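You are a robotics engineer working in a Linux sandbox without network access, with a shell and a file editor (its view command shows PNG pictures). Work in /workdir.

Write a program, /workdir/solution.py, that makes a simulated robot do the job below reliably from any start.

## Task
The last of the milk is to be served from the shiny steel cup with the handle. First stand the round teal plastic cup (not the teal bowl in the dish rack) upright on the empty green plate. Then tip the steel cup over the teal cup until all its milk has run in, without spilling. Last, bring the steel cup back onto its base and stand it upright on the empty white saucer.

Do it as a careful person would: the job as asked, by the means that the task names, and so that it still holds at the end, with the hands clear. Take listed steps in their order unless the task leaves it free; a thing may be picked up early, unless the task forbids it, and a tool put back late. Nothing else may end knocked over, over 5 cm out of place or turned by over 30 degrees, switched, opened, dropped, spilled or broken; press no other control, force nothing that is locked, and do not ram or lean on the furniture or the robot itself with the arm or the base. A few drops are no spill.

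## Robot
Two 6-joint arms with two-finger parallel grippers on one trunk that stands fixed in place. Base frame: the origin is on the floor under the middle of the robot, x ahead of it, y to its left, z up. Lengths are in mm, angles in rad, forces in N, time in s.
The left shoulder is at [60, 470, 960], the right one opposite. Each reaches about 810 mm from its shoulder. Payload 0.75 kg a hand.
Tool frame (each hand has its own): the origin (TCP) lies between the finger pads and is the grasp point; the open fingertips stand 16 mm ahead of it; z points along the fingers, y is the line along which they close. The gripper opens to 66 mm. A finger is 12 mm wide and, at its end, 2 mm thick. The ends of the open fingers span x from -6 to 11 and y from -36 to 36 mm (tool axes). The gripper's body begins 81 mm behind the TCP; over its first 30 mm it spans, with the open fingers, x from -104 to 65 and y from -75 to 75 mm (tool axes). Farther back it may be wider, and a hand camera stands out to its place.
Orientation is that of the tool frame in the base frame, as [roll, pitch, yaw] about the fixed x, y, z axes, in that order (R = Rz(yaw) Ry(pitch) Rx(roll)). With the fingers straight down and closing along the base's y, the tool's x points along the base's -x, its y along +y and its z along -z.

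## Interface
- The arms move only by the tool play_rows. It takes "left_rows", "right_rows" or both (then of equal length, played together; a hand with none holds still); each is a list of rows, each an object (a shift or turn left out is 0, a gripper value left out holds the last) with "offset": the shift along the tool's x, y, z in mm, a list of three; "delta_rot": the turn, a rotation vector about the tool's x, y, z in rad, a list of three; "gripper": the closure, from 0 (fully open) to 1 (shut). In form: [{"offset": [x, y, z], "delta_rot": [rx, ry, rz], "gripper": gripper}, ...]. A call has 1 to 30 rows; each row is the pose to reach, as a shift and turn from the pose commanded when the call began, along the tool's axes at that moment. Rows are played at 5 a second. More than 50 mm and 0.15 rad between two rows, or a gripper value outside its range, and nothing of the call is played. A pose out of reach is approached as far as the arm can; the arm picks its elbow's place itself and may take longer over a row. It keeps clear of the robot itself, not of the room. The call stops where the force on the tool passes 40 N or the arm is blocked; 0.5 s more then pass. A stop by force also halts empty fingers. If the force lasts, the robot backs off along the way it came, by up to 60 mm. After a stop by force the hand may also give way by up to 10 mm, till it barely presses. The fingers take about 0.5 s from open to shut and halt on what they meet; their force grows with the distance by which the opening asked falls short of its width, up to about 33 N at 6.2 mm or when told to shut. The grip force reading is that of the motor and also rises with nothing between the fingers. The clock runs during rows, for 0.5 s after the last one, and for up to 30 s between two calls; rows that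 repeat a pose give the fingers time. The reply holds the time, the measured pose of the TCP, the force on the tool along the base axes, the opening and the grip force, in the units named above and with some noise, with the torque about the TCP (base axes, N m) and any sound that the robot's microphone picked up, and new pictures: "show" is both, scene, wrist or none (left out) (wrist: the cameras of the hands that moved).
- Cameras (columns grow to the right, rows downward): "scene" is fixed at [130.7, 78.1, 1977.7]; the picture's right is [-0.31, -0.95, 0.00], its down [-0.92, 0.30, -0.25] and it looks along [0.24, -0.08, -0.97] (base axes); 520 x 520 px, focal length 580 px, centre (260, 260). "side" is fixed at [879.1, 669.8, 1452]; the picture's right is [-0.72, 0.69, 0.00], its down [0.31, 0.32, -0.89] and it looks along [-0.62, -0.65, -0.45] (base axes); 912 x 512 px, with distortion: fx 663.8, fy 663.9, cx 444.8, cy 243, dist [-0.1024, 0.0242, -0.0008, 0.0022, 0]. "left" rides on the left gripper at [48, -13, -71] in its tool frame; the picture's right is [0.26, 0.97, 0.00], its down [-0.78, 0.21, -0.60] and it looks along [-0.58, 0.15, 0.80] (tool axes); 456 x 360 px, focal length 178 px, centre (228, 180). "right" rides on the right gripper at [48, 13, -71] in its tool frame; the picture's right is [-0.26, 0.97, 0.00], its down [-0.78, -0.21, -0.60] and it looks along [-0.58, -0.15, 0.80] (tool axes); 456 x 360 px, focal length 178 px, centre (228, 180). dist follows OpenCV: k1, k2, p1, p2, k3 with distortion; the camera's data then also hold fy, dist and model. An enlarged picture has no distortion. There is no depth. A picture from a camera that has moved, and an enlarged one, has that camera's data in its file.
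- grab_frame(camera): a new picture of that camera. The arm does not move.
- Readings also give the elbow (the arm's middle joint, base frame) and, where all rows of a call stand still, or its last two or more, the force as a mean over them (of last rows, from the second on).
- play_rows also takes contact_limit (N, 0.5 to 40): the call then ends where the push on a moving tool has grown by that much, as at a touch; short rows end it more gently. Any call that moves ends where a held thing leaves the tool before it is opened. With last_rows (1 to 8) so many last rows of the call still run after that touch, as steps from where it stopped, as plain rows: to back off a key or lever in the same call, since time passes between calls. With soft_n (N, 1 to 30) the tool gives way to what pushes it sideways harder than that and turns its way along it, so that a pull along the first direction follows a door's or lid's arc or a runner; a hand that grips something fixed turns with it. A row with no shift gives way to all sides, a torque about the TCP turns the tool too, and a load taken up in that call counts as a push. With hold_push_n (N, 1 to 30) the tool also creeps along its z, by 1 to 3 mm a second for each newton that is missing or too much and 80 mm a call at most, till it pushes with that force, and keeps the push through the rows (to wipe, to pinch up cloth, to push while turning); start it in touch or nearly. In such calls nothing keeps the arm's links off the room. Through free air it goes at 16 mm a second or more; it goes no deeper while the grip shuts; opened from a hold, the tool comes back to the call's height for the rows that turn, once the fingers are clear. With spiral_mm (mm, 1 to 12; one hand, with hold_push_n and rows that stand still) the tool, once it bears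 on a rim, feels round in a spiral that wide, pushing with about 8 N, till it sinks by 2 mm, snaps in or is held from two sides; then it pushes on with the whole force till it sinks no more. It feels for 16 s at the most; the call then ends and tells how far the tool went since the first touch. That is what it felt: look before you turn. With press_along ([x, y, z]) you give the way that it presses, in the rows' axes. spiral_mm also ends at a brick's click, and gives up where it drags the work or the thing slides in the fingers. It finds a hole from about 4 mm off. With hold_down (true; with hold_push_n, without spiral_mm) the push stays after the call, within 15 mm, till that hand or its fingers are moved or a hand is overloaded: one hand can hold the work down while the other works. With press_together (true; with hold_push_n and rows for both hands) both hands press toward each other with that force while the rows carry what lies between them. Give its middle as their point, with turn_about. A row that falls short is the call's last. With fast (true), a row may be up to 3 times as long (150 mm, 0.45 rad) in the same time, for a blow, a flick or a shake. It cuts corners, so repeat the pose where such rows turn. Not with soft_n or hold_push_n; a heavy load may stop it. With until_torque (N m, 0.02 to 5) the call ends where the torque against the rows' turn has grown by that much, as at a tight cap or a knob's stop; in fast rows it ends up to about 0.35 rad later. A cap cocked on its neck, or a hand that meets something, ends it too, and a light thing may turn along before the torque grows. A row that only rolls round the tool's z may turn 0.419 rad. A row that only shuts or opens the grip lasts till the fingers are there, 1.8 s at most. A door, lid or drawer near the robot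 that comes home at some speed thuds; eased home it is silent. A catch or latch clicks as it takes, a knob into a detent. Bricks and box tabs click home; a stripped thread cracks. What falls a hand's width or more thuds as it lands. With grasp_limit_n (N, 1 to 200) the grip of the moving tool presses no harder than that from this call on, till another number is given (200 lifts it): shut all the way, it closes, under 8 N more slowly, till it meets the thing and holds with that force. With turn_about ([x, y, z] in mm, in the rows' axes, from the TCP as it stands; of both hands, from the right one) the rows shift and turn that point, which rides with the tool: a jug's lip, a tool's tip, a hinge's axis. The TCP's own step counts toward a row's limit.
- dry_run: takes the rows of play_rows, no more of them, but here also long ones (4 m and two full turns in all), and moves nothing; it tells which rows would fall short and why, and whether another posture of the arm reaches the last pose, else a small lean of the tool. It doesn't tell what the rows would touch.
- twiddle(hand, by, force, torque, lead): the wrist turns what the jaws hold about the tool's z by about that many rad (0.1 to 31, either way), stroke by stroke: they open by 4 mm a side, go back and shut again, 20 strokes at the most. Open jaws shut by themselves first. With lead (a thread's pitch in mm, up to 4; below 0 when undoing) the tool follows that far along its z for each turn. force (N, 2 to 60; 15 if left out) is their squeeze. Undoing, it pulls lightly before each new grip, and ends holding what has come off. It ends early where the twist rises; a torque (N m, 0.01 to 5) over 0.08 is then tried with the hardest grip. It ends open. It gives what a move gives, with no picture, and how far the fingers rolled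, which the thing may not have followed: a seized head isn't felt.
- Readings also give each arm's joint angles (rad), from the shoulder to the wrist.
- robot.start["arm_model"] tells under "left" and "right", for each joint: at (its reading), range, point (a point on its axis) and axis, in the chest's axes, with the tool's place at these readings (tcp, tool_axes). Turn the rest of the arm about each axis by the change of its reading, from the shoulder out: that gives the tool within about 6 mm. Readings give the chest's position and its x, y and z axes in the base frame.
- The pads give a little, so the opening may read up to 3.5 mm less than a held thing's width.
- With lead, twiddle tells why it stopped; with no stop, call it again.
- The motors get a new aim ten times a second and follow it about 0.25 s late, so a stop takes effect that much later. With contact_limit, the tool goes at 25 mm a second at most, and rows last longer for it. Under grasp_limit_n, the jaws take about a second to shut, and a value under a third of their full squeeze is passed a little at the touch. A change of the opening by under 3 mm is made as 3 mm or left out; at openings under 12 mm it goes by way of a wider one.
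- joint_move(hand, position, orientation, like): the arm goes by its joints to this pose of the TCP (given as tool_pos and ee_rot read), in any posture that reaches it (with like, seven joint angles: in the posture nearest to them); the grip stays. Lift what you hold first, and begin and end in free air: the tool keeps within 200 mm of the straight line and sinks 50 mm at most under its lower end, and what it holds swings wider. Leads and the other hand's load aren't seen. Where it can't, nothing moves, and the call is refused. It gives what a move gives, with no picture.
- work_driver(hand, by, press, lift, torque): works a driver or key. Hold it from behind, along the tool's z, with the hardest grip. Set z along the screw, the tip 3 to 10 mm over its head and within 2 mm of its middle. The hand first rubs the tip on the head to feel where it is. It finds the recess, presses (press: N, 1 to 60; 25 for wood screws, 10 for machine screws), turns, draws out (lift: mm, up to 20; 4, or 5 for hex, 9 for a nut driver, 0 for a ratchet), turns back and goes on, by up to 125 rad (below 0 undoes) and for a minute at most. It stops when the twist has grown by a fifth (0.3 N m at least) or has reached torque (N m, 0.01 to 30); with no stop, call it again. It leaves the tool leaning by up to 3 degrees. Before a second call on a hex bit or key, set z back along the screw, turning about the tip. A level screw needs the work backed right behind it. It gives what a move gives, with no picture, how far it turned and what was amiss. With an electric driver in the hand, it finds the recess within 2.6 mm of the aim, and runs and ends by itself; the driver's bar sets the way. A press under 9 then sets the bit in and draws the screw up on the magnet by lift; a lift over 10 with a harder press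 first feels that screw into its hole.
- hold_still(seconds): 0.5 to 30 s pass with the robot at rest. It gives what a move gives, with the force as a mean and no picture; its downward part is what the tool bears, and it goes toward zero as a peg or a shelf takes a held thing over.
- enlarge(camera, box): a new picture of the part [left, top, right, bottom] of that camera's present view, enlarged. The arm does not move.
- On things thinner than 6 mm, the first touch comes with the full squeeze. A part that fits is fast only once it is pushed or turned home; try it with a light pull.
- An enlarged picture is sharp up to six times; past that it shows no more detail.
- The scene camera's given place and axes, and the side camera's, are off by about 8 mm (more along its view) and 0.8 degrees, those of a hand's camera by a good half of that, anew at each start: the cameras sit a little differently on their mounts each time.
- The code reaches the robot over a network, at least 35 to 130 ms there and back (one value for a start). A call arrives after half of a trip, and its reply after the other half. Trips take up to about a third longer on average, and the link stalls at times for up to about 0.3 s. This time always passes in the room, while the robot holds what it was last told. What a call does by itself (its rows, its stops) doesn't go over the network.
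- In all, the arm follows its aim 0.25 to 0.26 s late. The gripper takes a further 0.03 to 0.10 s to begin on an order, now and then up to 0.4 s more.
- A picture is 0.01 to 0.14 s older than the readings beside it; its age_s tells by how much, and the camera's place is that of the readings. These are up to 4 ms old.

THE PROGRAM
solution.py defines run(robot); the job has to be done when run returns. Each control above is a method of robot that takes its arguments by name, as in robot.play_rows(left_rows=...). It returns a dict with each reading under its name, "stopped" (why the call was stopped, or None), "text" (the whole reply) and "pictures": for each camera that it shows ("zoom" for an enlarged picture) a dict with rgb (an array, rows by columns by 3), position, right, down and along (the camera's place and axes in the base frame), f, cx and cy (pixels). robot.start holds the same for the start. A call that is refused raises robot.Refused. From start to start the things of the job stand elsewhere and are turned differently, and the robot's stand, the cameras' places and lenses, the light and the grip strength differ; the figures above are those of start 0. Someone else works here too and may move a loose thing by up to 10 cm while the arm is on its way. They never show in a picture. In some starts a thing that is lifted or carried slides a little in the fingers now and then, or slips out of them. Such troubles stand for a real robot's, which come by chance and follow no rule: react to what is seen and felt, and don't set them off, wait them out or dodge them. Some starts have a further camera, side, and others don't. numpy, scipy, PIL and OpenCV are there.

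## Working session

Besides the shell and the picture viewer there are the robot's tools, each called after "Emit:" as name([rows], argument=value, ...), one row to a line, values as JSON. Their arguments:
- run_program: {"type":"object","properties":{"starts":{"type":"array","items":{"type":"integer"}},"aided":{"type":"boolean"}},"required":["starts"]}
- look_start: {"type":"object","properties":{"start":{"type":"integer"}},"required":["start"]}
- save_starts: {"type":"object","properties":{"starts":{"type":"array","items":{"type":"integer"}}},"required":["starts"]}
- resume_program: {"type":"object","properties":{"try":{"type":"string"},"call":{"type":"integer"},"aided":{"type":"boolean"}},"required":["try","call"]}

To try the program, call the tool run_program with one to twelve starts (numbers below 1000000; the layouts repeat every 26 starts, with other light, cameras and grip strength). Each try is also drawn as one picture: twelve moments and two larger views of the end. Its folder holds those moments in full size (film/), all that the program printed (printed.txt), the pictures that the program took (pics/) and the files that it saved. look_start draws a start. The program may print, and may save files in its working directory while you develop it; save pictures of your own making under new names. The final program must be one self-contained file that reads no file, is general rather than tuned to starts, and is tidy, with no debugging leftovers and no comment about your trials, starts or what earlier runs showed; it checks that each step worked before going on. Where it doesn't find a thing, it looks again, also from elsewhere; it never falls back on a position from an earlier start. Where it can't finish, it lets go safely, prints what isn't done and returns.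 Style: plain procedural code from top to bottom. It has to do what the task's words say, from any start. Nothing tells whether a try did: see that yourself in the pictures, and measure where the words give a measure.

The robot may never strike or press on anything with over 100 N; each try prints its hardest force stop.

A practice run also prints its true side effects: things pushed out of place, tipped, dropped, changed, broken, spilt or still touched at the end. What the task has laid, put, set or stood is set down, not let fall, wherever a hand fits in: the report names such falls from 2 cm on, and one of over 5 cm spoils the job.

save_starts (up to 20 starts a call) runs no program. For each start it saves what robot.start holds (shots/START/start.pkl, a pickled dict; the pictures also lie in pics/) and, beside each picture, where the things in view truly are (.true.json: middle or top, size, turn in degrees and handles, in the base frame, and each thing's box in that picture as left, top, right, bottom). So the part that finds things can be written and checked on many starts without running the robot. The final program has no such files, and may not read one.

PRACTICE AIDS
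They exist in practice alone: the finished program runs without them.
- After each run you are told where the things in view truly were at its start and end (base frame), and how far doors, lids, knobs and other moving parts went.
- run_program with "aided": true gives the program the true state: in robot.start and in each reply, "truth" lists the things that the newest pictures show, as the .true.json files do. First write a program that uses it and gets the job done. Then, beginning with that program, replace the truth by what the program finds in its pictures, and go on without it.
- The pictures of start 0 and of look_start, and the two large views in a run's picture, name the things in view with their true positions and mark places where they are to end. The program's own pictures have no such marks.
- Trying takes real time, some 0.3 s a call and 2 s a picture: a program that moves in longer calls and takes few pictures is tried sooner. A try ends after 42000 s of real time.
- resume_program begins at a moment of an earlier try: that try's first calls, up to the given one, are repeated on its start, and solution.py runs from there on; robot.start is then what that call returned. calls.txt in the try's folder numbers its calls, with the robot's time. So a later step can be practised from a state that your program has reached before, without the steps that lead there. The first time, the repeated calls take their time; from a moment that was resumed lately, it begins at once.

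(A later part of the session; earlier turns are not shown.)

```bash
cd /workdir && cat dev/p3.py
```

```text
# ---------------------------------------------------------------- grasps and plans

def rim_grip(kind, around, side, flip, slant, depth, radius, lead, price):
    """One finger inside the wall and one outside; the slant leans the hand along the wall for a longer reach."""
    (low_r, low_z), (top_r, top_z) = SHAPES[kind]["outline"][-2:]
    out, along, slant = compass(around), side * compass(around + np.pi / 2), np.radians(slant)
    down = unit((low_r - top_r) * out + (low_z - top_z) * UP)
    tip = top_z * UP + radius * out + depth * down + lead * along
    grasp = frame(tip, np.cos(slant) * down + np.sin(slant) * along, flip * np.cross(down, along))
    return {"kind": kind, "grasp": grasp @ shift([-2.5, 0, -16]), "way": (depth + 22) * down,
            "opening": 30.0 if kind == "cup" else 26.0, "side": 0, "roll": 0, "cost": price}


def handle_grip(side, swing=-0.1, pitch=POURING_PITCH):
    """One finger through the handle to bear its top bar, the other on it. Side 1 has the pot to the hand's right."""
    fingers = np.cos(pitch) * compass(side * (swing - np.pi / 2)) - np.sin(pitch) * UP
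    grasp = frame(np.array([52.2, 0, 74.9]), fingers, np.cross(fingers, HANDLE[1] - HANDLE[0]))
    return {"kind": "pot", "grasp": grasp @ shift(7 * UP), "way": 48 * fingers, "opening": 24.0,
            "side": side, "roll": side * (pitch == POURING_PITCH), "cost": 4 * (swing + 0.1) ** 2}


def rim_grips(kind):
    grips = [rim_grip(kind, around, side, flip, *shape) for around in np.radians(np.arange(0, 360, 15))
             for shape in RIM_GRIPS[kind] for side in ((1, -1) if shape[0] else (1,)) for flip in (1, -1)]
    return [grip for grip in grips if grip["grasp"][2, 0] < 0.3]


def pouring_grips():
    return [handle_grip(side, swing) for side in (1, -1) for swing in SWINGS[:-1]]


def turning_grips():
    steep = [handle_grip(side, swing, pitch) for side in (1, -1) for swing in SWINGS for pitch in TURNING_PITCHES]
    return rim_grips("pot") + steep


def approach(grip, thing):
    """The tool's poses on its way in: for a close look, at the ready and in the grasp."""
    ready = thing @ shift(-grip["way"]) @ grip["grasp"]
    back = 55 if grip["kind"] == "cup" else 32
    return [raised(ready @ shift(-back * UP), 10), ready, thing @ grip["grasp"]]


def own(grip):
    return ("pot", "handle") if grip["kind"] == "pot" else ("cup",)


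def taking_cost(hand, grip, thing):
    tools = approach(grip, thing)
    if inverse(hand, tools[-1])[3] * grip["roll"] < -0.8:
        return np.inf
    price = grip["cost"] + cost(hand, tools, own(grip) if grip["side"] else (grip["kind"],), grip["opening"])
    if price < np.inf:
        view = moved_camera(state["lens"][hand], tools[1])
        rim = project(view, at(thing, circle(*SHAPES[grip["kind"]]["outline"][-1], n=24)))
        price += 3 * np.mean(np.any((rim < 0) | (rim > view["rgb"].shape[1::-1]), axis=1)) ** 2
        price += 4 * max(1 - min(slack(inverse(hand, tool))[2] for tool in tools[1:]) / 0.4, 0) ** 2
        price += 2 * max(1 - min(room(*balls(hand, tool), own(grip)) for tool in tools) / 30, 0) ** 2
        price += sum(other == hand and steps(tool, tools[-1], 30, 0.2) == 1 for other, tool in state["failed"])
    return price


def ways_to_take(grips):
    """(cost, hand, grip) for those of the grips that an arm can take now, the cheapest first."""
    options = [(taking_cost(hand, grip, world[grip["kind"]]), hand, grip) for hand in SIDE for grip in grips]
    return sorted((o for o in options if o[0] < np.inf), key=lambda o: o[0])


def holding_cost(hand, grip, things):
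    """The cost of holding the thing up in these poses. To pour, the forearm has to stay rolled to one side."""
    tools, spare = [T @ grip["grasp"] for T in things], -overload(hand, grip, things)
    joints = np.array([inverse(hand, tool) for tool in tools])
    if spare < 0 or np.min(joints[:, 3] * grip["roll"]) < 0:
        return np.inf
    stretch = max(1 - joints[:, 2].min(), 0) / (0.4 if grip["kind"] == "cup" else 0.15)
    return cost(hand, tools, own(grip), grip["opening"]) + max(1 - spare / 25, 0) ** 2 + stretch ** 2


def in_clear_area(place):
    """The counter is known to be clear only among the places where the job's things have been seen."""
    hull = cv2.convexHull(np.float32(state["area"]))
    return place[0] > 330 and cv2.pointPolygonTest(hull, place[:2].tolist(), True) > -40


def sliding_cost(hand, grip, start, goal):
    way = between(start, goal, 25, 0.3)
    if min(body_room("pot", T) for T in way) < min(8, body_room("pot", start) - 1):
        return np.inf
    tools = [T @ grip["grasp"] for T in [start] + way] + [approach(grip, goal)[1]]
    return cost(hand, tools, own(grip), grip["opening"])


def lifting_place(hand, grip, pot, margin=6):
    """The cost and the pose to which a far pot is first drawn along the counter, so that the shoulder can lift it."""
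    for far in range(0, 200, 15):
        options = []
        for way in SLIDES:
            place = pot[:3, 3] + far * compass(way)
            goal = upright(place, yaw(pot) + bearing(place - SHOULDER[hand]) - bearing(pot[:3, 3] - SHOULDER[hand]))
            spare = -overload(hand, grip, [goal])
            if spare > margin and (far == 0 or in_clear_area(place)):
                options.append((far / 70 + sliding_cost(hand, grip, pot, goal) - min(spare, 20) / 200, goal))
        if cheapest(options)[1] is not None:
            return cheapest(options)
    return np.inf, None


def best_stand(hand, grip, dish):
    """The cost and the pose of the thing when it is stood in a dish, turned as suits the arm."""
    thing, place, options = world[grip["kind"]], world[dish][:3, 3] + WELL * UP, []
    straight = yaw(thing) - bearing(thing[:3, 3] - SHOULDER[hand]) + bearing(place - SHOULDER[hand])
    for swing in np.radians(np.arange(-180, 180, 12) if grip["side"] else np.arange(-84, 85, 12)):
        T = upright(place, straight + swing)
        options.append((holding_cost(hand, grip, [T, raised(T, 45)]) + (0.02 if grip["side"] else 0.2) * swing ** 2, T))
    return cheapest(options)


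def tipped(grasp, cup, heading, tilt, gap):
    """The pot's pose with its lip just past the cup's middle, that gap over its rim, and the gripper off the plate."""
    T = turn(-np.radians(tilt) * Y)
    T = turn((heading - bearing((T @ grasp)[:3, 2])) * UP) @ T
    place = cup + LIP_AHEAD * np.cross(UP, T[:3, 1]) - at(T, LIP)
    place[2] = cup[2] + max(SHAPES["cup"]["outline"][-1][1] + gap - at(T, skin("pot", 24))[:, 2].min(),
                            27 - np.min(at(T @ grasp, GRIPPER[:, :3])[:, 2] - GRIPPER[:, 3]))
    return shift(place) @ T


def pour_poses(grip, cup, heading):
    return [tipped(grip["grasp"], cup, heading, tilt, gap) for tilt, gap, _ in POUR[:3] + POUR[4:]]


def best_pour(hand, grip):
    """The cost of pouring, and the heading of the hand for it."""
    cup = world["cup"][:3, 3]
    headings = bearing(cup - SHOULDER[hand]) + grip["side"] * np.radians(np.arange(16, 95, 8))
    return cheapest((holding_cost(hand, grip, pour_poses(grip, cup, heading)), heading) for heading in headings)


def serving_cost(hand, grip):
    """The cost of what is left to do once the pot is held by its handle. The other hand can take over after pouring."""
    stand = best_stand(hand, grip, "saucer")[0]
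    return stand if state["poured"] else best_pour(hand, grip)[0] + min(stand, 6)


def serving_costs():
    return {(hand, side): serving_cost(hand, handle_grip(side)) for hand in SIDE for side in (1, -1)}


def free_places(kind):
    """Poses near where the thing stood in which it would touch nothing, each with a cost for how much they differ."""
    thing = world[kind]
    here = np.r_[thing[:2, 3], COUNTER]
    others = [here + far * compass(way) for way in SLIDES for far in (45, 90, 135, 200)]
    for place in [here] + [place for place in others if in_clear_area(place)]:
        for swing in np.radians(np.arange(-168, 170, 12)):
            goal = upright(place, yaw(thing) + swing)
            if body_room(kind, goal) > min(14, body_room(kind, thing) - 1):
                yield 0.15 * swing ** 2 + apart(goal, thing) / 250, goal


def with_outlook(places):
    """Adds to each of the pot's places the cost of going on from there."""
    later = serving_costs()
    for change, goal in places:
        prices = []
        for (hand, side), rest in later.items():
            grip = handle_grip(side)
            taking = taking_cost(hand, grip, goal) + max(overload(hand, grip, [goal]) + 10, 0) / 30
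            reach = (goal[:3, 3] - SHOULDER[hand])[:2]
            half_way = 8 - 3 * np.cos(yaw(goal) - bearing(reach) - 2.25 * side) + max(np.hypot(*reach) - 640, 0) / 30
            prices.append(min(rest, 30) + min(taking, half_way))
        yield change + min(prices), goal


def turning_plan():
    """The cheapest way to turn the pot on the counter till its handle is at hand: cost, and hand, grip and goal."""
    takes = ways_to_take(turning_grips())[:80]
    goals = list(with_outlook(place for place in free_places("pot") if place[0] > 0))
    plans = [(first + rest, hand, grip, goal) for first, hand, grip in takes for rest, goal in goals]
    best = (np.inf, None)
    for bound, hand, grip, goal in sorted(plans, key=lambda plan: plan[0]):
        if bound >= best[0]:
            break
        if slack(inverse(hand, goal @ grip["grasp"])).min() > 0:
            best = cheapest([best, (bound + sliding_cost(hand, grip, world["pot"], goal), (hand, grip, goal))])
    return best


# ---------------------------------------------------------------- taking, carrying and putting down

def closer_look(hand, kind, thing, reach, turned):
    """The thing as the hand's own camera sees it, provided that it stands about as was thought."""
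    tilt, strict = (0.06, 1.0) if reach > 20 else (0.045, 0.88)
    seen = sight(hand, kind, thing, reach, turned, tilt, strict=strict)
    if seen is None and not turned:
        seen = sight(hand, kind, thing, reach, True, tilt)
    if seen is None or tilt_of(seen) > 11:
        state["missed"].append(kind)
        raise Trouble(f"the {NAMES[kind]} is not where it was")
    if apart(seen, thing) > 50 or kind == "pot" and np.cos(yaw(seen) - yaw(thing)) < np.cos(0.35):
        note(kind, seen)
        state["fresh"] = kind
        raise Trouble(f"the {NAMES[kind]} does not stand as it did")
    return seen


def home_in(hand, kind, seen, tool, reach, tolerances):
    """Looks from a tool pose, given in the thing's axes, and again from the corrected one, till two looks agree."""
    for within in tolerances:
        settle(hand, seen @ tool, max(tolerances[0], 3.5))
        before, seen = seen, closer_look(hand, kind, seen, reach, True)
        if np.linalg.norm(middle(kind, seen) - middle(kind, before)) < within:
            return seen
    raise Trouble(f"the looks at the {NAMES[kind]} do not agree")


def seat_handle(hand):
    """Shuts the fingers on the handle, and anew further in or out if their opening shows that it lies badly."""
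    open_to(hand, 0, grasp_limit_n=200)
    for _ in range(3):
        short = min((opening_of(hand) - SEATED) / SPREAD, 14)
        if abs(short) < 5 or opening_of(hand) < EMPTY:
            return
        open_to(hand, 17)
        line(hand, tool_pose(hand) @ shift(short * UP), 3)
        open_to(hand, 0)
    if opening_of(hand) > SEATED + 2.5:
        raise Trouble("the finger does not get well through the handle")


def take(hand, grip):
    """Goes in by three looks, each nearer than the last, and closes the fingers."""
    kind, origin = grip["kind"], world[grip["kind"]]
    state["stood"].discard(kind)
    state["failed"].append((hand, origin @ grip["grasp"]))
    overlook([hand], middle(kind, origin), 250)
    seen = closer_look(hand, kind, origin, 45, False)
    seen = upright(seen[:3, 3], yaw(seen))
    skew = turn((yaw(origin) - yaw(seen)) * UP if kind == "cup" else 0 * UP)
    look, ready, _ = approach(grip, skew)
    for _ in range(3):
        if room(*balls(hand, seen @ look, 66.0), own(grip)) < 30:
            look = raised(look, 10)
    travel(hand, seen @ look)
    seen = home_in(hand, kind, seen, look, 32, (11, 11, 14))
    open_to(hand, grip["opening"])
    state["retreat"] = (hand, -0.3 * seen[:3, :3] @ skew[:3, :3] @ grip["way"])
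    line(hand, seen @ ready, 10)
    if kind == "cup" and ready[2, 2] > -0.8:
        # So near and so low, the camera sees too little of the wide rim to do more than tell that it is still there.
        settle(hand, seen @ ready)
        closer_look(hand, kind, seen, 12, True)
    else:
        seen = home_in(hand, kind, seen, ready, 12, (2.5, 2.5, 3.5, 5))
    thing = seen @ skew
    tool = thing @ grip["grasp"]
    state["retreat"] = (hand, -thing[:3, :3] @ grip["way"])
    line(hand, shift(0.3 * state["retreat"][1]) @ tool, 7)
    line(hand, tool, 4)
    settle(hand, tool, 3.5)
    if grip["side"]:
        seat_handle(hand)
    else:
        open_to(hand, 0, grasp_limit_n=14 if kind == "cup" else 200)
    tool = tool_pose(hand)
    thing = turn_about(tool[:3, 3], -lean(thing)) @ thing
    state["held"] = dict(grip, hand=hand, grasp=inv(thing) @ tool, level=thing[2, 3] - origin[2, 3])
    state["held"].update(width=opening_of(hand), aloft=False, sag=0)
    state["retreat"] = None
    check_hold()


def holding():
    return opening_of(state["held"]["hand"]) > EMPTY


def check_hold():
    """A handle that has slid may let the pot sag. It is gripped anew if the milk has not yet begun to run."""
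    held = state["held"]
    if not holding():
        raise Trouble(f"the {NAMES[held['kind']]} is not in the fingers")
    if held["side"] and not held["sag"] and abs(opening_of(held["hand"]) - held["width"]) > 1.2:
        held["sag"] = SAG
        if not state["poured"] and tilt_of(held_pose()) < 72:
            raise Trouble("the steel cup has slid in the fingers")


def headroom(thing):
    """How far the held thing and its arm would stay from all else, with the thing in this pose."""
    held = state["held"]
    thing = raised(thing, -held["level"] - held["sag"])
    return min(body_room(held["kind"], thing), clearance(held["hand"], thing @ held["grasp"], own(held)))


def slide(goal):
    """Moves the held pot along the counter; by the rim just clear of it where the arm can, since dragging tips it."""
    held, start = state["held"], held_pose()
    first, last = (raised(T, 0 if held["side"] else 10) for T in (start, raised(goal, held["level"])))
    way = between(start, first, 4, 1) + between(first, last, 4, 0.04)
    trace(held["hand"], [T @ held["grasp"] for T in way])
    note("pot", held_pose())
    check_hold()


def lift(goal):
    """Raises what is held a little at a time, as the arm takes up its weight, and feels that the grip still holds."""
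    held = state["held"]
    held["aloft"] = True
    for _ in range(steps(held_pose(), goal, 5 * RISE, 0.1) + 6):
        way = between(held_pose(), goal, RISE, 0.02)
        if len(way) < 4:
< truncated lines 313-348 >
...[inverse(hand, tool) for tool in between(tool_pose(hand), goal, 6, 0.1)]


def back_off():
    """Draws the hand back the way it came, lifts it by the shoulder, and opens it."""
    (hand, way), state["retreat"] = state["retreat"], None
    out = straight(hand, shift(1.15 * way) @ tool_pose(hand))
    follow(hand, out + [out[-1] - [0, lift, 0, 0, 0, 0] for lift in (0.02, 0.045, 0.07, 0.09)])
    open_to(hand, 66)


def let_go():
    """A finger deep in the handle would jam if opened wide, so it is drawn part way out first, and felt to be free."""
    held = state["held"]
    hand, way = held["hand"], -held_pose()[:3, :3] @ held["way"]
    state["retreat"], state["held"] = (hand, way), None
    if held["side"]:
        start, deep = tool_pose(hand), np.clip((SEATED - opening_of(hand)) / SPREAD + 9, 6, 26)
        for opening, distances in ((17, (4, deep)), (26, (deep + 12, deep + 42))):
            open_to(hand, opening)
            for distance in distances:
                follow(hand, straight(hand, raised(start @ shift(-distance * UP), 2)))
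        state["retreat"] = (hand, 0.1 * way)
        open_to(hand, 0)
        if opening_of(hand) > EMPTY:
            state["retreat"], state["held"] = None, dict(held, aloft=True, sag=SAG)
            raise Trouble("the steel cup still hangs on the finger")
    else:
        open_to(hand, held["opening"] + 2)
    back_off()


def lower(spot):
    """Lowers what is held in small steps till the arm no longer sinks, and takes the push off again.

    Friction also stalls the arm, so the higher it is, the more steps have to stall. A rim tilts before it stalls one.
    """
    held = state["held"]
    hand = held["hand"]
    sink, depth = (1.4, 32) if held["side"] else (2.3, 2 if held["kind"] == "cup" else 18)
    line(hand, raised(spot, max(held_pose()[2, 3] - spot[2, 3] - 11, -2)) @ held["grasp"], 4)
    stalled = 0.0
    for _ in range(40):
        before = held_pose()[2, 3]
        if stalled > np.clip(2 + (before - spot[2, 3]) / 5, 2.4, 6) or before < spot[2, 3] - depth:
            break
        try:
            line(hand, shift(-3 * UP) @ tool_pose(hand), 3)
        except Stopped:
            return
        stalled = max(stalled + 1 - max(before - held_pose()[2, 3], 0) / sink, 0)
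    play(hand, [{"offset": (2.5 * stalled * tool_pose(hand)[2, :3]).tolist()}])


def put_down(spot):
    """Makes the thing stand before letting go. A pot that hangs askew lands early, and rights itself when loosened."""
    held = state["held"]
    lower(spot)
    if held["side"] and held["sag"] and held_pose()[2, 3] > spot[2, 3] + 9:
        open_to(held["hand"], 17)
        line(held["hand"], spot @ held["grasp"], 3)
        open_to(held["hand"], 0)
        lower(spot)
    note(held["kind"], held_pose())
    let_go()


def put_back():
    """Stands what is held on the counter, near where it was taken from, so that the job can go on from there."""
    held = state["held"]
    hand, kind, thing = held["hand"], held["kind"], held_pose()
    if not held["aloft"]:
        put_down(upright(thing[:3, 3], yaw(thing)))
        return
    places = free_places(kind)
    options = [(price + holding_cost(hand, held, [goal, raised(goal, LIFT)]), goal)
               for price, goal in (with_outlook(places) if kind == "pot" else places)]
    best = (np.inf, world[kind])
    for price, goal in sorted(options, key=lambda o: o[0]):
        if price < best[0]:
            way = [raised(T, LIFT) @ held["grasp"] for T in between(raised(thing, -held["level"]), goal, 100, 0.6)]
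            best = min(best, (price + cost(hand, way, own(held), held["opening"]), goal), key=lambda o: o[0])
    spot = raised(best[1], held["level"])
    carry(raised(spot, LIFT + held["sag"]))
    put_down(spot)


# ---------------------------------------------------------------- one hand's camera guides the other hand

def post_watch(things, point, away=np.zeros(3)):
    """Brings the free hand's camera to where it will see the held thing in these poses; if it can, not along away."""
    held = state["held"]
    eye, options = OTHER[held["hand"]], []
    points, radii = map(np.concatenate, zip(*(balls(held["hand"], T @ held["grasp"]) for T in things)))
    for heading in bearing(point - SHOULDER[eye]) + np.radians(np.arange(-75, 76, 15)):
        for pitch, distance in ((0.7, 280), (0.9, 280), (1.1, 280), (0.7, 340), (0.9, 340), (0.6, 420), (0.8, 420)):
            tool = looking(eye, heading, pitch, point, distance)
            mine, my_radii = balls(eye, tool, 66.0)
            if np.min(np.linalg.norm(mine[:, None] - points, axis=2) - my_radii[:, None] - radii) < 50:
                continue
            ray = unit(at(tool, state["lens"][eye]["position"]) - point)
            aside = np.linalg.norm(np.cross(points - point, ray), axis=1) - radii
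            hidden = np.sum(np.maximum(1 - aside[(points - point) @ ray > 30] / 70, 0) ** 2) / len(things)
            price = hidden + distance / 200 + abs(pitch - 0.85) + max(compass(heading) @ away, 0)
            options.append((price + cost(eye, [tool], opening=66.0), tool))
    tool = cheapest(options)[1]
    if tool is None:
        raise Trouble("the free hand finds no place to watch from")
    travel(eye, tool)
    state["watch"] = None


def guide(base, place):
    """Sees how the held thing lies to its base, which the holding arm takes to be at place.

    Corrects the grasp for how the thing has turned in the fingers, and returns the corrected place.
    """
    held, thing, known = state["held"], held_pose(), state["watch"]
    eye, kind = OTHER[held["hand"]], held["kind"]
    guess = raised(thing, -held["level"]) if known is None else standing(known) @ shift(-place) @ thing
    reach, strict = (65, 1.0) if known is None else (20, 0.75)
    for _ in range(2):
        seen = sight(eye, kind, guess, reach, kind == "pot", 0.12, strict=strict)
        if seen is not None:
            break
        state["missed"].append(kind)
    else:
        held["sag"] = SAG
        raise Trouble(f"the {NAMES[kind]} is not seen in the hand")
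    if known is None:
        known = state["watch"] = sight(eye, base, world[base], 55, behind=(kind, seen), strict=0.85)
    elif not still_there(eye, base, known, (kind, seen)):
        known = None
    if known is None:
        moved = search_round(eye, base, world[base][:2, 3], 140)
        if moved is not None:
            note(base, moved)
        raise Trouble(f"the {NAMES[base]} is not where it was")
    relative, tool = inv(standing(known)) @ seen, tool_pose(held["hand"])
    if kind == "cup":
        relative = relative @ turn((yaw(thing) - yaw(relative)) * UP)
    thing = turn_about(tool[:3, 3], rotation(relative @ inv(thing))) @ thing
    held["grasp"] = inv(thing) @ tool
    place = thing[:3, 3] - relative[:3, 3]
    # A picture tells least about the distance along its view, so that is weighed against the height the arm reads.
    ray = unit(middle(kind, seen) - lens(eye)["position"])
    miss = place[2] - world[base][2, 3] - held["level"]
    if abs(miss) > 32:
        raise Trouble(f"the {NAMES[kind]} is not seen where the hand holds it")
    return place - ray * miss * ray[2] / (ray[2] ** 2 + 0.8)


def stand_on(dish):
    """Stands what is held in the middle of a dish, and checks that it stays there."""
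    held = state["held"]
    hand, kind = held["hand"], held["kind"]
    park(OTHER[hand])
    spot = best_stand(hand, held, dish)[1]
    if spot is None:
        raise Trouble(f"the {hand} arm does not reach the {NAMES[dish]}")
    place = world[dish][:3, 3] + held["level"] * UP
    carry(upright(place + (52 + held["sag"] / 2) * UP, yaw(spot)))
    post_watch([spot, raised(spot, 40 + held["sag"] / 2)], spot[:3, 3] + 40 * UP)
    within = 8 if kind == "cup" else 3.5
    for _ in range(5):
        place = guide(dish, place)
        spot = upright(place + WELL * UP, yaw(spot))
        if steps(held_pose(), raised(spot, 15), within + 2, 0.06) == 1 and apart(held_pose(), spot) < within:
            break
        across = raised(spot, max(held_pose()[2, 3] - spot[2, 3] - 12, 15))
        way = between(held_pose(), across, 6, 0.04) + between(across, raised(spot, 15), 6, 1)
        trace(hand, [T @ held["grasp"] for T in way])
        settle(hand, raised(spot, 15) @ held["grasp"])
    put_down(spot)
    guess = standing(state["watch"]) @ upright(WELL * UP, yaw(spot))
    seen = sight(OTHER[hand], kind, guess, 25, kind == "pot", strict=0.85)
    if seen is None or seen[:3, 2] @ guess[:3, 2] < np.cos(0.2) or apart(seen, guess) > 0.7 * LEEWAY[kind]:
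        raise Trouble(f"the {NAMES[kind]} is not seen upright in the middle of the {NAMES[dish]}")
    state["stood"].add(kind)


# ---------------------------------------------------------------- the job

def tip(cup, heading, start, end, rows):
    """Goes evenly from one (tilt, gap) over the cup to another."""
    held = state["held"]
    stages = np.linspace(start, end, rows + 1)[1:]
    trace(held["hand"], [tipped(held["grasp"], cup, heading, *stage) @ held["grasp"] for stage in stages])
    check_hold()


def pour():
    """Tips the pot low over the cup, briskly enough for a steady stream, till well past where it is empty."""
    held = state["held"]
    hand, heading = held["hand"], best_pour(held["hand"], held)[1]
    if heading is None:
        raise Trouble(f"the {hand} arm does not reach the teal cup")
    poses = pour_poses(held, world["cup"][:3, 3], heading)
    cup = world["cup"][:3, 3] + held["level"] * UP
    carry(raised(poses[0], held["level"]))
    post_watch(poses, world["cup"][:3, 3] + 80 * UP, np.cross(UP, poses[2][:3, 1]))
    cup = guide("cup", cup)
    try:
        for start, end in zip(POUR, POUR[1:]):
            poses = pour_poses(held, world["cup"][:3, 3], heading)
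            if start[0] < 70 and min(clearance(hand, T @ held["grasp"], own(held)) for T in poses) < 0:
                raise Trouble("the steel cup has turned in the fingers")
            tip(cup, heading, start[:2], end[:2], end[2])
            cup = guide("cup", cup)
            if not 70 < end[0] < 115:
                settle(hand, tipped(held["grasp"], cup, heading, *end[:2]) @ held["grasp"], 3)
        state["reading"] = state["robot"].hold_still(seconds=4)
        state["poured"] = tilt_of(held_pose()) > 112
    finally:
        if holding():
            tilt = tilt_of(held_pose())
            tip(cup, heading, (tilt, 12), (tilt, 30), 4)
            tip(cup, heading, (tilt, 30), (0, 50), int(tilt / 4) + 1)
    if not state["poured"]:
        raise Trouble("the steel cup was not tipped far enough")


def cup_to_plate():
    takes = ways_to_take(rim_grips("cup"))[:40]
    choice = cheapest((price + best_stand(hand, grip, "plate")[0], (hand, grip)) for price, hand, grip in takes)[1]
    if choice is None:
        raise Trouble("neither arm reaches both the teal cup and the green plate")
    take(*choice)
    stand_on("plate")


def serve():
    """Takes the pot by its handle, pours if that is still to do and stands it on the saucer; or first turns it."""
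    options = [(taking + lifting_place(hand, grip, world["pot"])[0] + serving_cost(hand, grip), (hand, grip))
               for taking, hand, grip in ways_to_take(pouring_grips())]
    price, choice = cheapest(options)
    if price > min(serving_costs().values()) + 1.5:
        turning_price, turning = turning_plan()
        if turning_price + 1.5 + state["turns"] < price:
            hand, grip, goal = turning
            take(hand, grip)
            state["turns"] += 1
            slide(goal)
            put_back()
            return
    if choice is None:
        raise Trouble("neither arm can take the steel cup and do the rest with it")
    take(*choice)
    held = state["held"]
    pot = raised(held_pose(), -held["level"])
    places = [lifting_place(held["hand"], held, pot, margin) for margin in (6, -8)]
    nearer = cheapest((price + 2 * k, place) for k, (price, place) in enumerate(places))[1]
    if nearer is None:
        raise Trouble("the steel cup stands too far away to be lifted")
    if apart(nearer, pot) > 5:
        slide(nearer)
    if not state["poured"]:
        pour()
    stand_on("saucer")


def clear_hands():
    """Puts back what is still held and takes both hands away from the things."""
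    if state["held"]:
        hand = state["held"]["hand"]
        open_to(hand, 0)
        if holding():
            park(OTHER[hand])
            put_back()
        else:
            let_go()
    if state["retreat"]:
        back_off()
    for hand in SIDE:
        park(hand)


def undone():
    checks = [(stands_on("cup", "plate"), "the teal cup does not stand on the green plate"),
              (state["poured"], "the milk is not poured"),
              (stands_on("pot", "saucer"), "the steel cup does not stand on the saucer")]
    return [words for done, words in checks if not done]


def give_up(robot):
    """Lets go as safely as can be: where it is held, if the thing can't be put back."""
    for attempt in range(4):
        try:
            if attempt > 1 and state["held"]:
                thing = held_pose()
                put_down(upright(np.r_[thing[:2, 3], COUNTER + state["held"]["level"]], yaw(thing)))
            clear_hands()
            return
        except (Trouble, robot.Refused) as trouble:
            print("The hands are not yet clear, because", trouble)


def run(robot):
    world.clear()
    state.update(robot=robot, reading=robot.start, held=None, retreat=None, watch=None, poured=False, turns=0)
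    state.update(area=[], missed=[], failed=[], stood=set(), fresh=None, aligned=False, strength=STRENGTH)
    state["drift"] = {hand: np.zeros(6) for hand in SIDE}
    state["lens"] = {hand: moved_camera(robot.start["pictures"][hand], inv(tool_pose(hand))) for hand in SIDE}
    state["lens"]["scene"] = robot.start["pictures"]["scene"]
    uncalibrated = list(SIDE)
    for _ in range(20):
        try:
            while uncalibrated:
                calibrate(uncalibrated.pop())
            clear_hands()
            for kind in ("plate", "saucer", "cup", "pot"):
                if kind != state["fresh"]:
                    find(kind)
            state.update(fresh=None, area=state["area"] + [T[:2, 3] for T in world.values()])
            if not stands_on("cup", "plate"):
                cup_to_plate()
            elif undone():
                serve()
            elif milk_in_cup():
                print("Done: the milk is in the teal cup on the green plate, and the steel cup stands on the saucer.")
                return
            else:
                print("Not done: the steel cup has been emptied, but no milk is to be seen in the teal cup.")
                return
        except (Trouble, robot.Refused) as trouble:
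            print("Trying again, because", trouble)
        if len(state["missed"]) > 11:
            break
    give_up(robot)
    print("Not done:", "; ".join(undone()) or "the last look at the result is missing")
```

```bash
cd /workdir && cat dev/p1.py
```

```text
"""Serves the last of the milk.

The teal cup is carried by its rim to the green plate. The steel cup (the "pot") is turned, if need be, till its
handle is at hand, taken with one finger through the handle, emptied low over the teal cup and stood on the saucer.
Things are found by fitting their outlines to pictures, and the free hand's camera guides the working hand.
After each step, and after anything that goes wrong, the hands are cleared and the next step follows from a new look.
Poses are 4 x 4 matrices in mm and rad. A grasp is the tool's pose in the axes of the thing that it holds.
"""
import cv2
import numpy as np
from scipy.spatial.transform import Rotation

X, Y, UP = np.eye(3)
OTHER = {"left": "right", "right": "left"}
SIDE = {"left": 1, "right": -1}

# The arms: waist, shoulder, elbow, forearm roll, wrist pitch, wrist roll. The wrist is never let come straight.
SHOULDER = {"left": np.array([60.0, 470.0, 960.0]), "right": np.array([60.0, -470.0, 960.0])}
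UPPER_ARM, FOREARM, HAND, CRANK = 305.94, 300.0, 200.0, 0.1974
LOWEST = np.array([-1.65, -1.1, 0.52, -2.85, 0.2, -2.9])
HIGHEST = np.array([1.65, 1.15, 2.55, 2.85, 2.05, 2.9])
# The shoulder lifts the pot only while its burden, the mean reach of all the weight that it bears, is under this.
STRENGTH = 460.0
# Balls (x, y, z, radius; tool axes) that enclose the gripper behind its fingers, and one finger's corners.
GRIPPER = np.array([[0, y, -98, 26] for y in (-52, -26, 0, 26, 52)]
                   + [[-82, 0, -112, 32], [-45, 0, -118, 22], [48, 13, -80, 17], [48, -13, -80, 17],
                      [0, 0, -140, 36], [0, 0, -172, 34], [0, 0, -200, 40]], float)
FINGER = np.array([[8, 0, 16], [-3, 0, 16], [8, 2, 16], [-3, 2, 16], [19, 6, -43], [19, 25, -43],
                   [-28, 25, -56], [-28, 7, -56], [26, 7, -56], [26, 27, -56]], float)

# Heights: the counter, a dish's well over it, a carried thing's foot, and what is added for a thing that hangs askew.
COUNTER, WELL, LIFT, SAG = 900.0, 10.0, 32.0, 30.0
# The most that a carried thing rises in one row, so that it neither jerks nor sloshes.
RISE = 1.6
WORK_AREA = np.array([[270.0, -500.0], [780.0, 450.0]])
# The bearings along which a thing may be moved to a better place.
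SLIDES = np.radians(np.arange(80, 281, 25))

# The things. outline: (radius, height) of the wall; rings: (radius, height, sign of the edge); paint: the mix of
# red, green and blue in which the thing stands out; sign: 0 where it may be lighter or darker than what is round it;
# sure: the least quality of a fit; inset: where its colour is checked; size: the radius of a ball that holds it.
SHAPES = {
    "cup": {"outline": [(23.5, 0), (43.5, 24), (48.8, 51)], "rings": [(46.0, 51, 1)], "oval": 1.026,
            "paint": (-0.7, 0, 0.6), "sign": 1, "sure": 0.6, "inset": 0.92, "size": 58},
    "plate": {"outline": [(60, 9), (90, 21), (89.5, 23)], "rings": [(80.3, 22, 1), (84.4, 23, -1)], "oval": 1.0,
              "paint": (-0.5, 1, -0.5), "sign": 1, "sure": 0.36, "inset": 0.75, "size": 92},
    "saucer": {"outline": [(45, 9), (70, 21), (69.5, 23)], "rings": [(65.2, 22.5, -1), (63.0, 22, 1)], "oval": 1.0,
               "paint": (0.5, 0.5, 0), "sign": 1, "sure": 0.4, "inset": 0.82, "size": 72},
    "pot": {"outline": [(37, 0), (42, 39), (30, 85)], "rings": [(30, 85, 0), (28.3, 85, -1)], "oval": 1.0,
            "paint": (0.33, 0.34, 0.33), "sign": 0, "sure": 0.5, "inset": 0.85, "size": 88},
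}
NAMES = {"cup": "teal cup", "plate": "green plate", "saucer": "white saucer", "pot": "steel cup"}
# How far a cup may stand from the middle of its dish.
LEEWAY = {"cup": 30.0, "pot": 18.0}
HANDLE = np.array([[31, 0, 78], [73.8, 0, 71.7], [69.2, 0, 34.5], [39, 0, 22.5]])
HANDLE_RADIUS = 3.8
# The fingers' faces spread toward the palm, so the deeper the handle lies between them, the further they shut:
# the opening on a handle that lies well, its change for each mm of depth, and the opening on nothing.
SEATED, SPREAD, EMPTY = 5.5, 0.17, 0.8
# How the fingers go through the handle: their swing off square, and their pitch, to pour and only to turn the pot.
SWINGS = (-0.36, -0.23, -0.1, 0.03, 0.16)
POURING_PITCH, TURNING_PITCHES = 0.33, (0.36, 0.48, 0.62, 0.85)
# Rim grips: the hand's slant along the wall (degrees); the fingertips' depth, radius and lead; what the grip costs.
RIM_GRIPS = {"cup": [(0, 22, 47, 0, 0), (15, 20, 47, 6, 0.05), (30, 18, 46.5, 11, 0.2), (40, 17, 45.5, 16, 0.4),
                     (50, 16, 44, 23, 0.6), (58, 15, 38.5, 35, 0.8)],
             "pot": [(0, 22, 28, 0, 0), (15, 20, 28, 6, 0.05), (27, 18, 26, 12, 0.25), (36, 15, 25, 16, 0.8),
                     (44, 12, 24, 20, 2.5), (51, 9, 24, 20, 5)]}
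# The small turns about its three axes from which a thing's fit is begun.
SHAKES = np.array([[0, 0, 0], [1, 1, 1], [-1, -1, -1], [0, 0, 0], [1, -1, 1], [-1, 1, -1],
                   [-1, -1, 1], [1, 1, -1], [-1, 1, 1], [1, -1, -1], [0, 0, 0]])

# Pouring. Stages: the pot's tilt (degrees), its gap over the cup's rim, and the rows that it takes to get there.
LIP, LIP_AHEAD = np.array([-29.0, 0, 85]), 6.0
POUR = [(0, 38, 0), (42, 24, 18), (56, 12, 10), (66, 8, 7), (86, 7, 12), (102, 8, 10), (121, 18, 12)]

# What is known of the robot and of the job so far, and the pose in which each thing was last seen.
state = {}
world = {}


class Trouble(Exception):
    """A step did not work out."""


class Stopped(Trouble):
    """A move was cut short."""


# ---------------------------------------------------------------- poses

def unit(v):
    return v / np.linalg.norm(v)


def shift(v):
    T = np.eye(4)
    T[:3, 3] = v
    return T


def turn(v):
    T = np.eye(4)
    T[:3, :3] = cv2.Rodrigues(np.asarray(v, float))[0]
    return T


def turn_about(point, v):
    return shift(point) @ turn(v) @ shift(-point)


def frame(origin, z, y):
    T = shift(origin)
    z = unit(z)
    y = unit(y - z * (y @ z))
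    T[:3, :3] = np.column_stack([np.cross(y, z), y, z])
    return T


def inv(T):
    return np.linalg.inv(T)


def at(T, points):
    return points @ T[:3, :3].T + T[:3, 3]


def rotation(T):
    return Rotation.from_matrix(T[:3, :3]).as_rotvec()


def bearing(v):
    return np.arctan2(v[1], v[0])


def compass(angle):
    return np.array([np.cos(angle), np.sin(angle), 0.0])


def lean(T):
    """The turn that tips the vertical onto the pose's z."""
    axis = np.cross(UP, T[:3, 2])
    return axis * np.arccos(np.clip(T[2, 2], -1, 1)) / max(np.linalg.norm(axis), 1e-9)


def tilt_of(T):
    return np.degrees(np.linalg.norm(lean(T)))


def standing(T):
    """The pose without its turn about its own axis."""
    return shift(T[:3, 3]) @ turn(lean(T))


def yaw(T):
    return bearing((turn(-lean(T)) @ T)[:3, 0])


def upright(origin, angle=0.0):
    return shift(origin) @ turn(angle * UP)


def raised(T, height):
    return shift(height * UP) @ T


def apart(A, B):
    """The distance between two things' feet, along the counter."""
    return np.linalg.norm(A[:2, 3] - B[:2, 3])


def steps(A, B, length, angle):
    """How many steps of that length and angle lead from one pose to the other."""
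    far = np.linalg.norm(B[:3, 3] - A[:3, 3]) / length
    return max(1, int(np.ceil(max(far, np.linalg.norm(rotation(inv(A) @ B)) / angle))))


def between(A, B, length, angle):
    n, spin = steps(A, B, length, angle), rotation(inv(A) @ B)
    return [shift((B[:3, 3] - A[:3, 3]) * k / n) @ A @ turn(spin * k / n) for k in range(1, n + 1)]


def pointing(heading, pitch):
    """The tool's axes with the fingers along that heading, pitched down, and the hand's camera under them."""
    return turn(heading * UP) @ turn((pitch + np.pi / 2) * Y)


# ---------------------------------------------------------------- the arms' geometry

def tool_pose(hand):
    reading = state["reading"]
    T = shift(reading[hand + "_tool_pos"])
    T[:3, :3] = Rotation.from_euler("xyz", reading[hand + "_ee_rot"]).as_matrix()
    return T


def opening_of(hand):
    return state["reading"][hand + "_opening"]


def held_pose():
    held = state["held"]
    return tool_pose(held["hand"]) @ inv(held["grasp"])


def forward(hand, q):
    slope = q[1] + q[2] - np.pi / 2
    elbow = UPPER_ARM * np.array([np.sin(q[1] + CRANK), 0, np.cos(q[1] + CRANK)])
    wrist = upright(SHOULDER[hand], q[0]) @ shift(elbow) @ turn(slope * Y) @ shift(FOREARM * X)
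    return wrist @ turn(q[3] * X) @ turn(q[4] * Y) @ turn(q[5] * X) @ shift(HAND * X) @ turn(np.pi / 2 * Y)


def inverse(hand, tool):
    wrist = tool[:3, 3] - HAND * tool[:3, 2] - SHOULDER[hand]
    d = np.clip(np.linalg.norm(wrist), 50, UPPER_ARM + FOREARM - 0.01)
    waist, rise = bearing(wrist), np.arctan2(wrist[2], np.hypot(wrist[0], wrist[1]))
    shoulder = np.pi / 2 - rise - CRANK - np.arccos((UPPER_ARM ** 2 + d * d - FOREARM ** 2) / (2 * UPPER_ARM * d))
    slope = np.arccos((FOREARM ** 2 + d * d - UPPER_ARM ** 2) / (2 * FOREARM * d)) - rise
    M = turn(-slope * Y) @ turn(-waist * UP) @ tool @ turn(-np.pi / 2 * Y)
    return np.array([waist, shoulder, slope + np.pi / 2 - shoulder, np.arctan2(M[1, 0], -M[2, 0]),
                     np.arccos(np.clip(M[0, 0], -1, 1)), np.arctan2(M[0, 1], M[0, 2])])


def slack(q):
    return np.minimum(q - LOWEST, HIGHEST - q)


def burden(hand, tool, pot):
    q = inverse(hand, tool)
    reaches = (np.array([at(tool, -HAND * UP), tool[:3, 3], pot[:3, 3]]) - SHOULDER[hand]) @ compass(q[0])
    return 0.38 * UPPER_ARM * np.sin(q[1] + CRANK) + reaches @ [0.35, 0.15, 0.12]


def overload(hand, grip, things):
    """By how much the shoulder's burden passes its strength, at the worst of these poses of the held thing."""
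    if grip["kind"] == "cup":
        return -np.inf
    return max(burden(hand, T @ grip["grasp"], T) for T in things) - state["strength"]


def balls(hand, tool, opening=24.0):
    """Middles and radii of balls that enclose the fingers, the gripper and the forearm."""
    q = inverse(hand, tool)
    fingers = [[0, s * (opening / 2 + r / 2), z, r] for s in (-1, 1) for z, r in ((8, 9), (-15, 14), (-45, 24))]
    near = np.vstack([fingers, GRIPPER])
    wrist = tool[:3, 3] - HAND * tool[:3, 2]
    elbow = SHOULDER[hand] + UPPER_ARM * (np.sin(q[1] + CRANK) * compass(q[0]) + np.cos(q[1] + CRANK) * UP)
    arm = wrist + np.linspace(0.2, 1, 5)[:, None] * (elbow - wrist)
    return np.vstack([at(tool, near[:, :3]), arm]), np.r_[near[:, 3], np.full(5, 36.0)]


def circle(radius, height, oval=1.0, n=72):
    a = np.arange(n) * 2 * np.pi / n
    return np.stack([radius * oval * np.cos(a), radius / oval * np.sin(a), np.full(n, float(height))], 1)


def skin(kind, n=72):
    return np.vstack([circle(r, z, SHAPES[kind]["oval"], n) for r, z in SHAPES[kind]["outline"]])


def room(points, radii, skip=()):
    """How far balls stay from the things on the counter, whose places are known only roughly."""
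    posts = [(T[:3, 3], SHAPES[kind]["outline"][1][0] + 12, T[2, 3] + SHAPES[kind]["outline"][-1][1])
             for kind, T in world.items() if kind not in skip]
    if "pot" in world and "handle" not in skip:
        posts += [(at(world["pot"], r * X), 9, world["pot"][2, 3] + 83) for r in (40, 55, 70)]
    least = np.inf
    for middle, radius, top in posts:
        out, over = np.linalg.norm(points[:, :2] - middle[:2], axis=1) - radius, points[:, 2] - top
        gap = np.hypot(np.maximum(out, 0), np.maximum(over, 0)) + np.minimum(np.maximum(out, over), 0)
        least = min(least, np.min(gap - radii))
    return least


def body_room(kind, T):
    """How far the cup or the pot would stay from the other things in this pose."""
    if kind == "cup":
        return room(at(T, skin("cup", 12)), 0, ("cup",))
    return room(at(T, np.vstack([skin("pot", 12), HANDLE])), 0, ("pot", "handle"))


def clearance(hand, tool, skip=(), opening=24.0):
    """How far the arm stays from the counter, the things on it and the other arm."""
    points, radii = balls(hand, tool, opening)
    others, other_radii = balls(OTHER[hand], tool_pose(OTHER[hand]), 66.0)
    arms = np.min(np.linalg.norm(points[:, None] - others, axis=2) - radii[:, None] - other_radii) - 25
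    return min(room(points, radii, skip), np.min(points[:, 2] - radii) - COUNTER, arms)


def cost(hand, tools, skip=(), opening=24.0):
    """How awkward these poses are: 0 with room to spare at every joint and all round, infinite where one can't be."""
    qs = np.array([inverse(hand, tool) for tool in tools])
    spare = slack(qs).min(0)
    if spare.min() < -0.06 or np.abs(np.diff(qs, axis=0)).max(initial=0) > 2.0:
        return np.inf
    free = min(clearance(hand, tool, skip, opening) for tool in tools)
    if free < 5:
        return np.inf
    return np.sum(np.maximum(1 - spare / 0.25, 0) ** 2) + 8 * (spare.min() < 0) + max(1 - free / 25, 0) ** 2


def cheapest(options, limit=np.inf):
    """Of (cost, choice) pairs, the one with the least cost; (infinity, None) if none stays under the limit."""
    return min((o for o in options if o[0] < limit), key=lambda o: o[0], default=(np.inf, None))


# ---------------------------------------------------------------- moving

def play(hand, rows, **options):
    """Plays rows. A stop by force with the shoulder near its limit shows that it is weaker than was thought."""
    reply = state["reading"] = state["robot"].play_rows(**{hand + "_rows": rows}, **options)
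    if reply["stopped"]:
        state["drift"][hand] = np.array([0.0, 1, 0, 0, 0, 0])
        if state["held"] and "force" in reply["stopped"] and overload(hand, state["held"], [held_pose()]) > -15:
            state["strength"] -= 10
        raise Stopped(f"the {hand} arm was stopped: {reply['stopped']}")


def order_for(hand, q):
    """What to ask for so that the joints come to q: each trails by its friction, the shoulder more when reaching."""
    reach = np.linalg.norm(forward(hand, q)[:2, 3] - SHOULDER[hand][:2])
    trail = np.radians([0.12, 0.2 + 0.0013 * reach, 0.36, 0.15, 0.18, 0.18])
    return forward(hand, q + trail * (state["drift"][hand] - [0, 1, 0, 0, 0, 0]))


def follow(hand, path):
    """Moves through a list of joint angles, five a second; each call starts anew from where the arm has got to."""
    path = list(path)
    while path:
        q = inverse(hand, tool_pose(hand))
        first = last = order_for(hand, q)
        rows = []
        while path and len(rows) < 25:
            state["drift"][hand] = np.clip(state["drift"][hand] + (path[0] - q) / 0.002, -1, 1)
            q = path.pop(0)
            for last in between(last, order_for(hand, q), 45, 0.14):
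                move = inv(first) @ last
                rows.append({"offset": move[:3, 3].tolist(), "delta_rot": rotation(move).tolist()})
        play(hand, rows[:30])


def trace(hand, tools):
    path = np.array([inverse(hand, tool) for tool in [tool_pose(hand)] + tools])
    if slack(path[1:]).min() < min(-0.12, slack(path[0]).min() - 0.03) or np.abs(np.diff(path, axis=0)).max() > 1.0:
        raise Trouble(f"the {hand} arm does not reach")
    follow(hand, path[1:])


def line(hand, tool, length=15.0, angle=0.08):
    trace(hand, between(tool_pose(hand), tool, length, angle))


def settle(hand, tool, within=2.5):
    """Takes up what the arm has fallen short by, but does not go on pushing where it makes no headway."""
    for _ in range(4):
        before = tool_pose(hand)
        if steps(before, tool, within, 0.02) == 1:
            return
        line(hand, tool, 5.0)
        if steps(before, tool_pose(hand), 1.0, 0.008) == 1:
            return


def travel(hand, tool):
    """Takes the empty hand through free air by its joints, over the top if the direct way is not clear."""
    start, goal = inverse(hand, tool_pose(hand)), inverse(hand, tool)
    ends = min(clearance(hand, T, opening=66.0) for T in (tool_pose(hand), tool))
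    options = []
    for lift in (0.0, 0.12, 0.25, 0.4):
        up = np.array([0, -lift, 0, 0, 0, 0])
        path = [start]
        for q in (start + up, goal + up, goal):
            n = int(np.ceil(np.max(np.abs(q - path[-1]) / [0.06, 0.06, 0.07, 0.14, 0.12, 0.14])))
            path += list(np.linspace(path[-1], q, n + 1)[1:])
        free = min(clearance(hand, forward(hand, q), opening=66.0) for q in path)
        options.append((lift + max(min(40, ends - 3) - free, 0), path[1:]))
    follow(hand, cheapest(options)[1])


def park(hand):
    """Takes the hand aside, out of the scene camera's way."""
    tool = shift([300, SIDE[hand] * 470, 1160]) @ pointing(0, 1.2)
    if steps(tool_pose(hand), tool, 60, 0.5) > 1:
        travel(hand, tool)


def open_to(hand, opening, **options):
    play(hand, [{"gripper": 1 - opening / 66}] * 2, **options)
```

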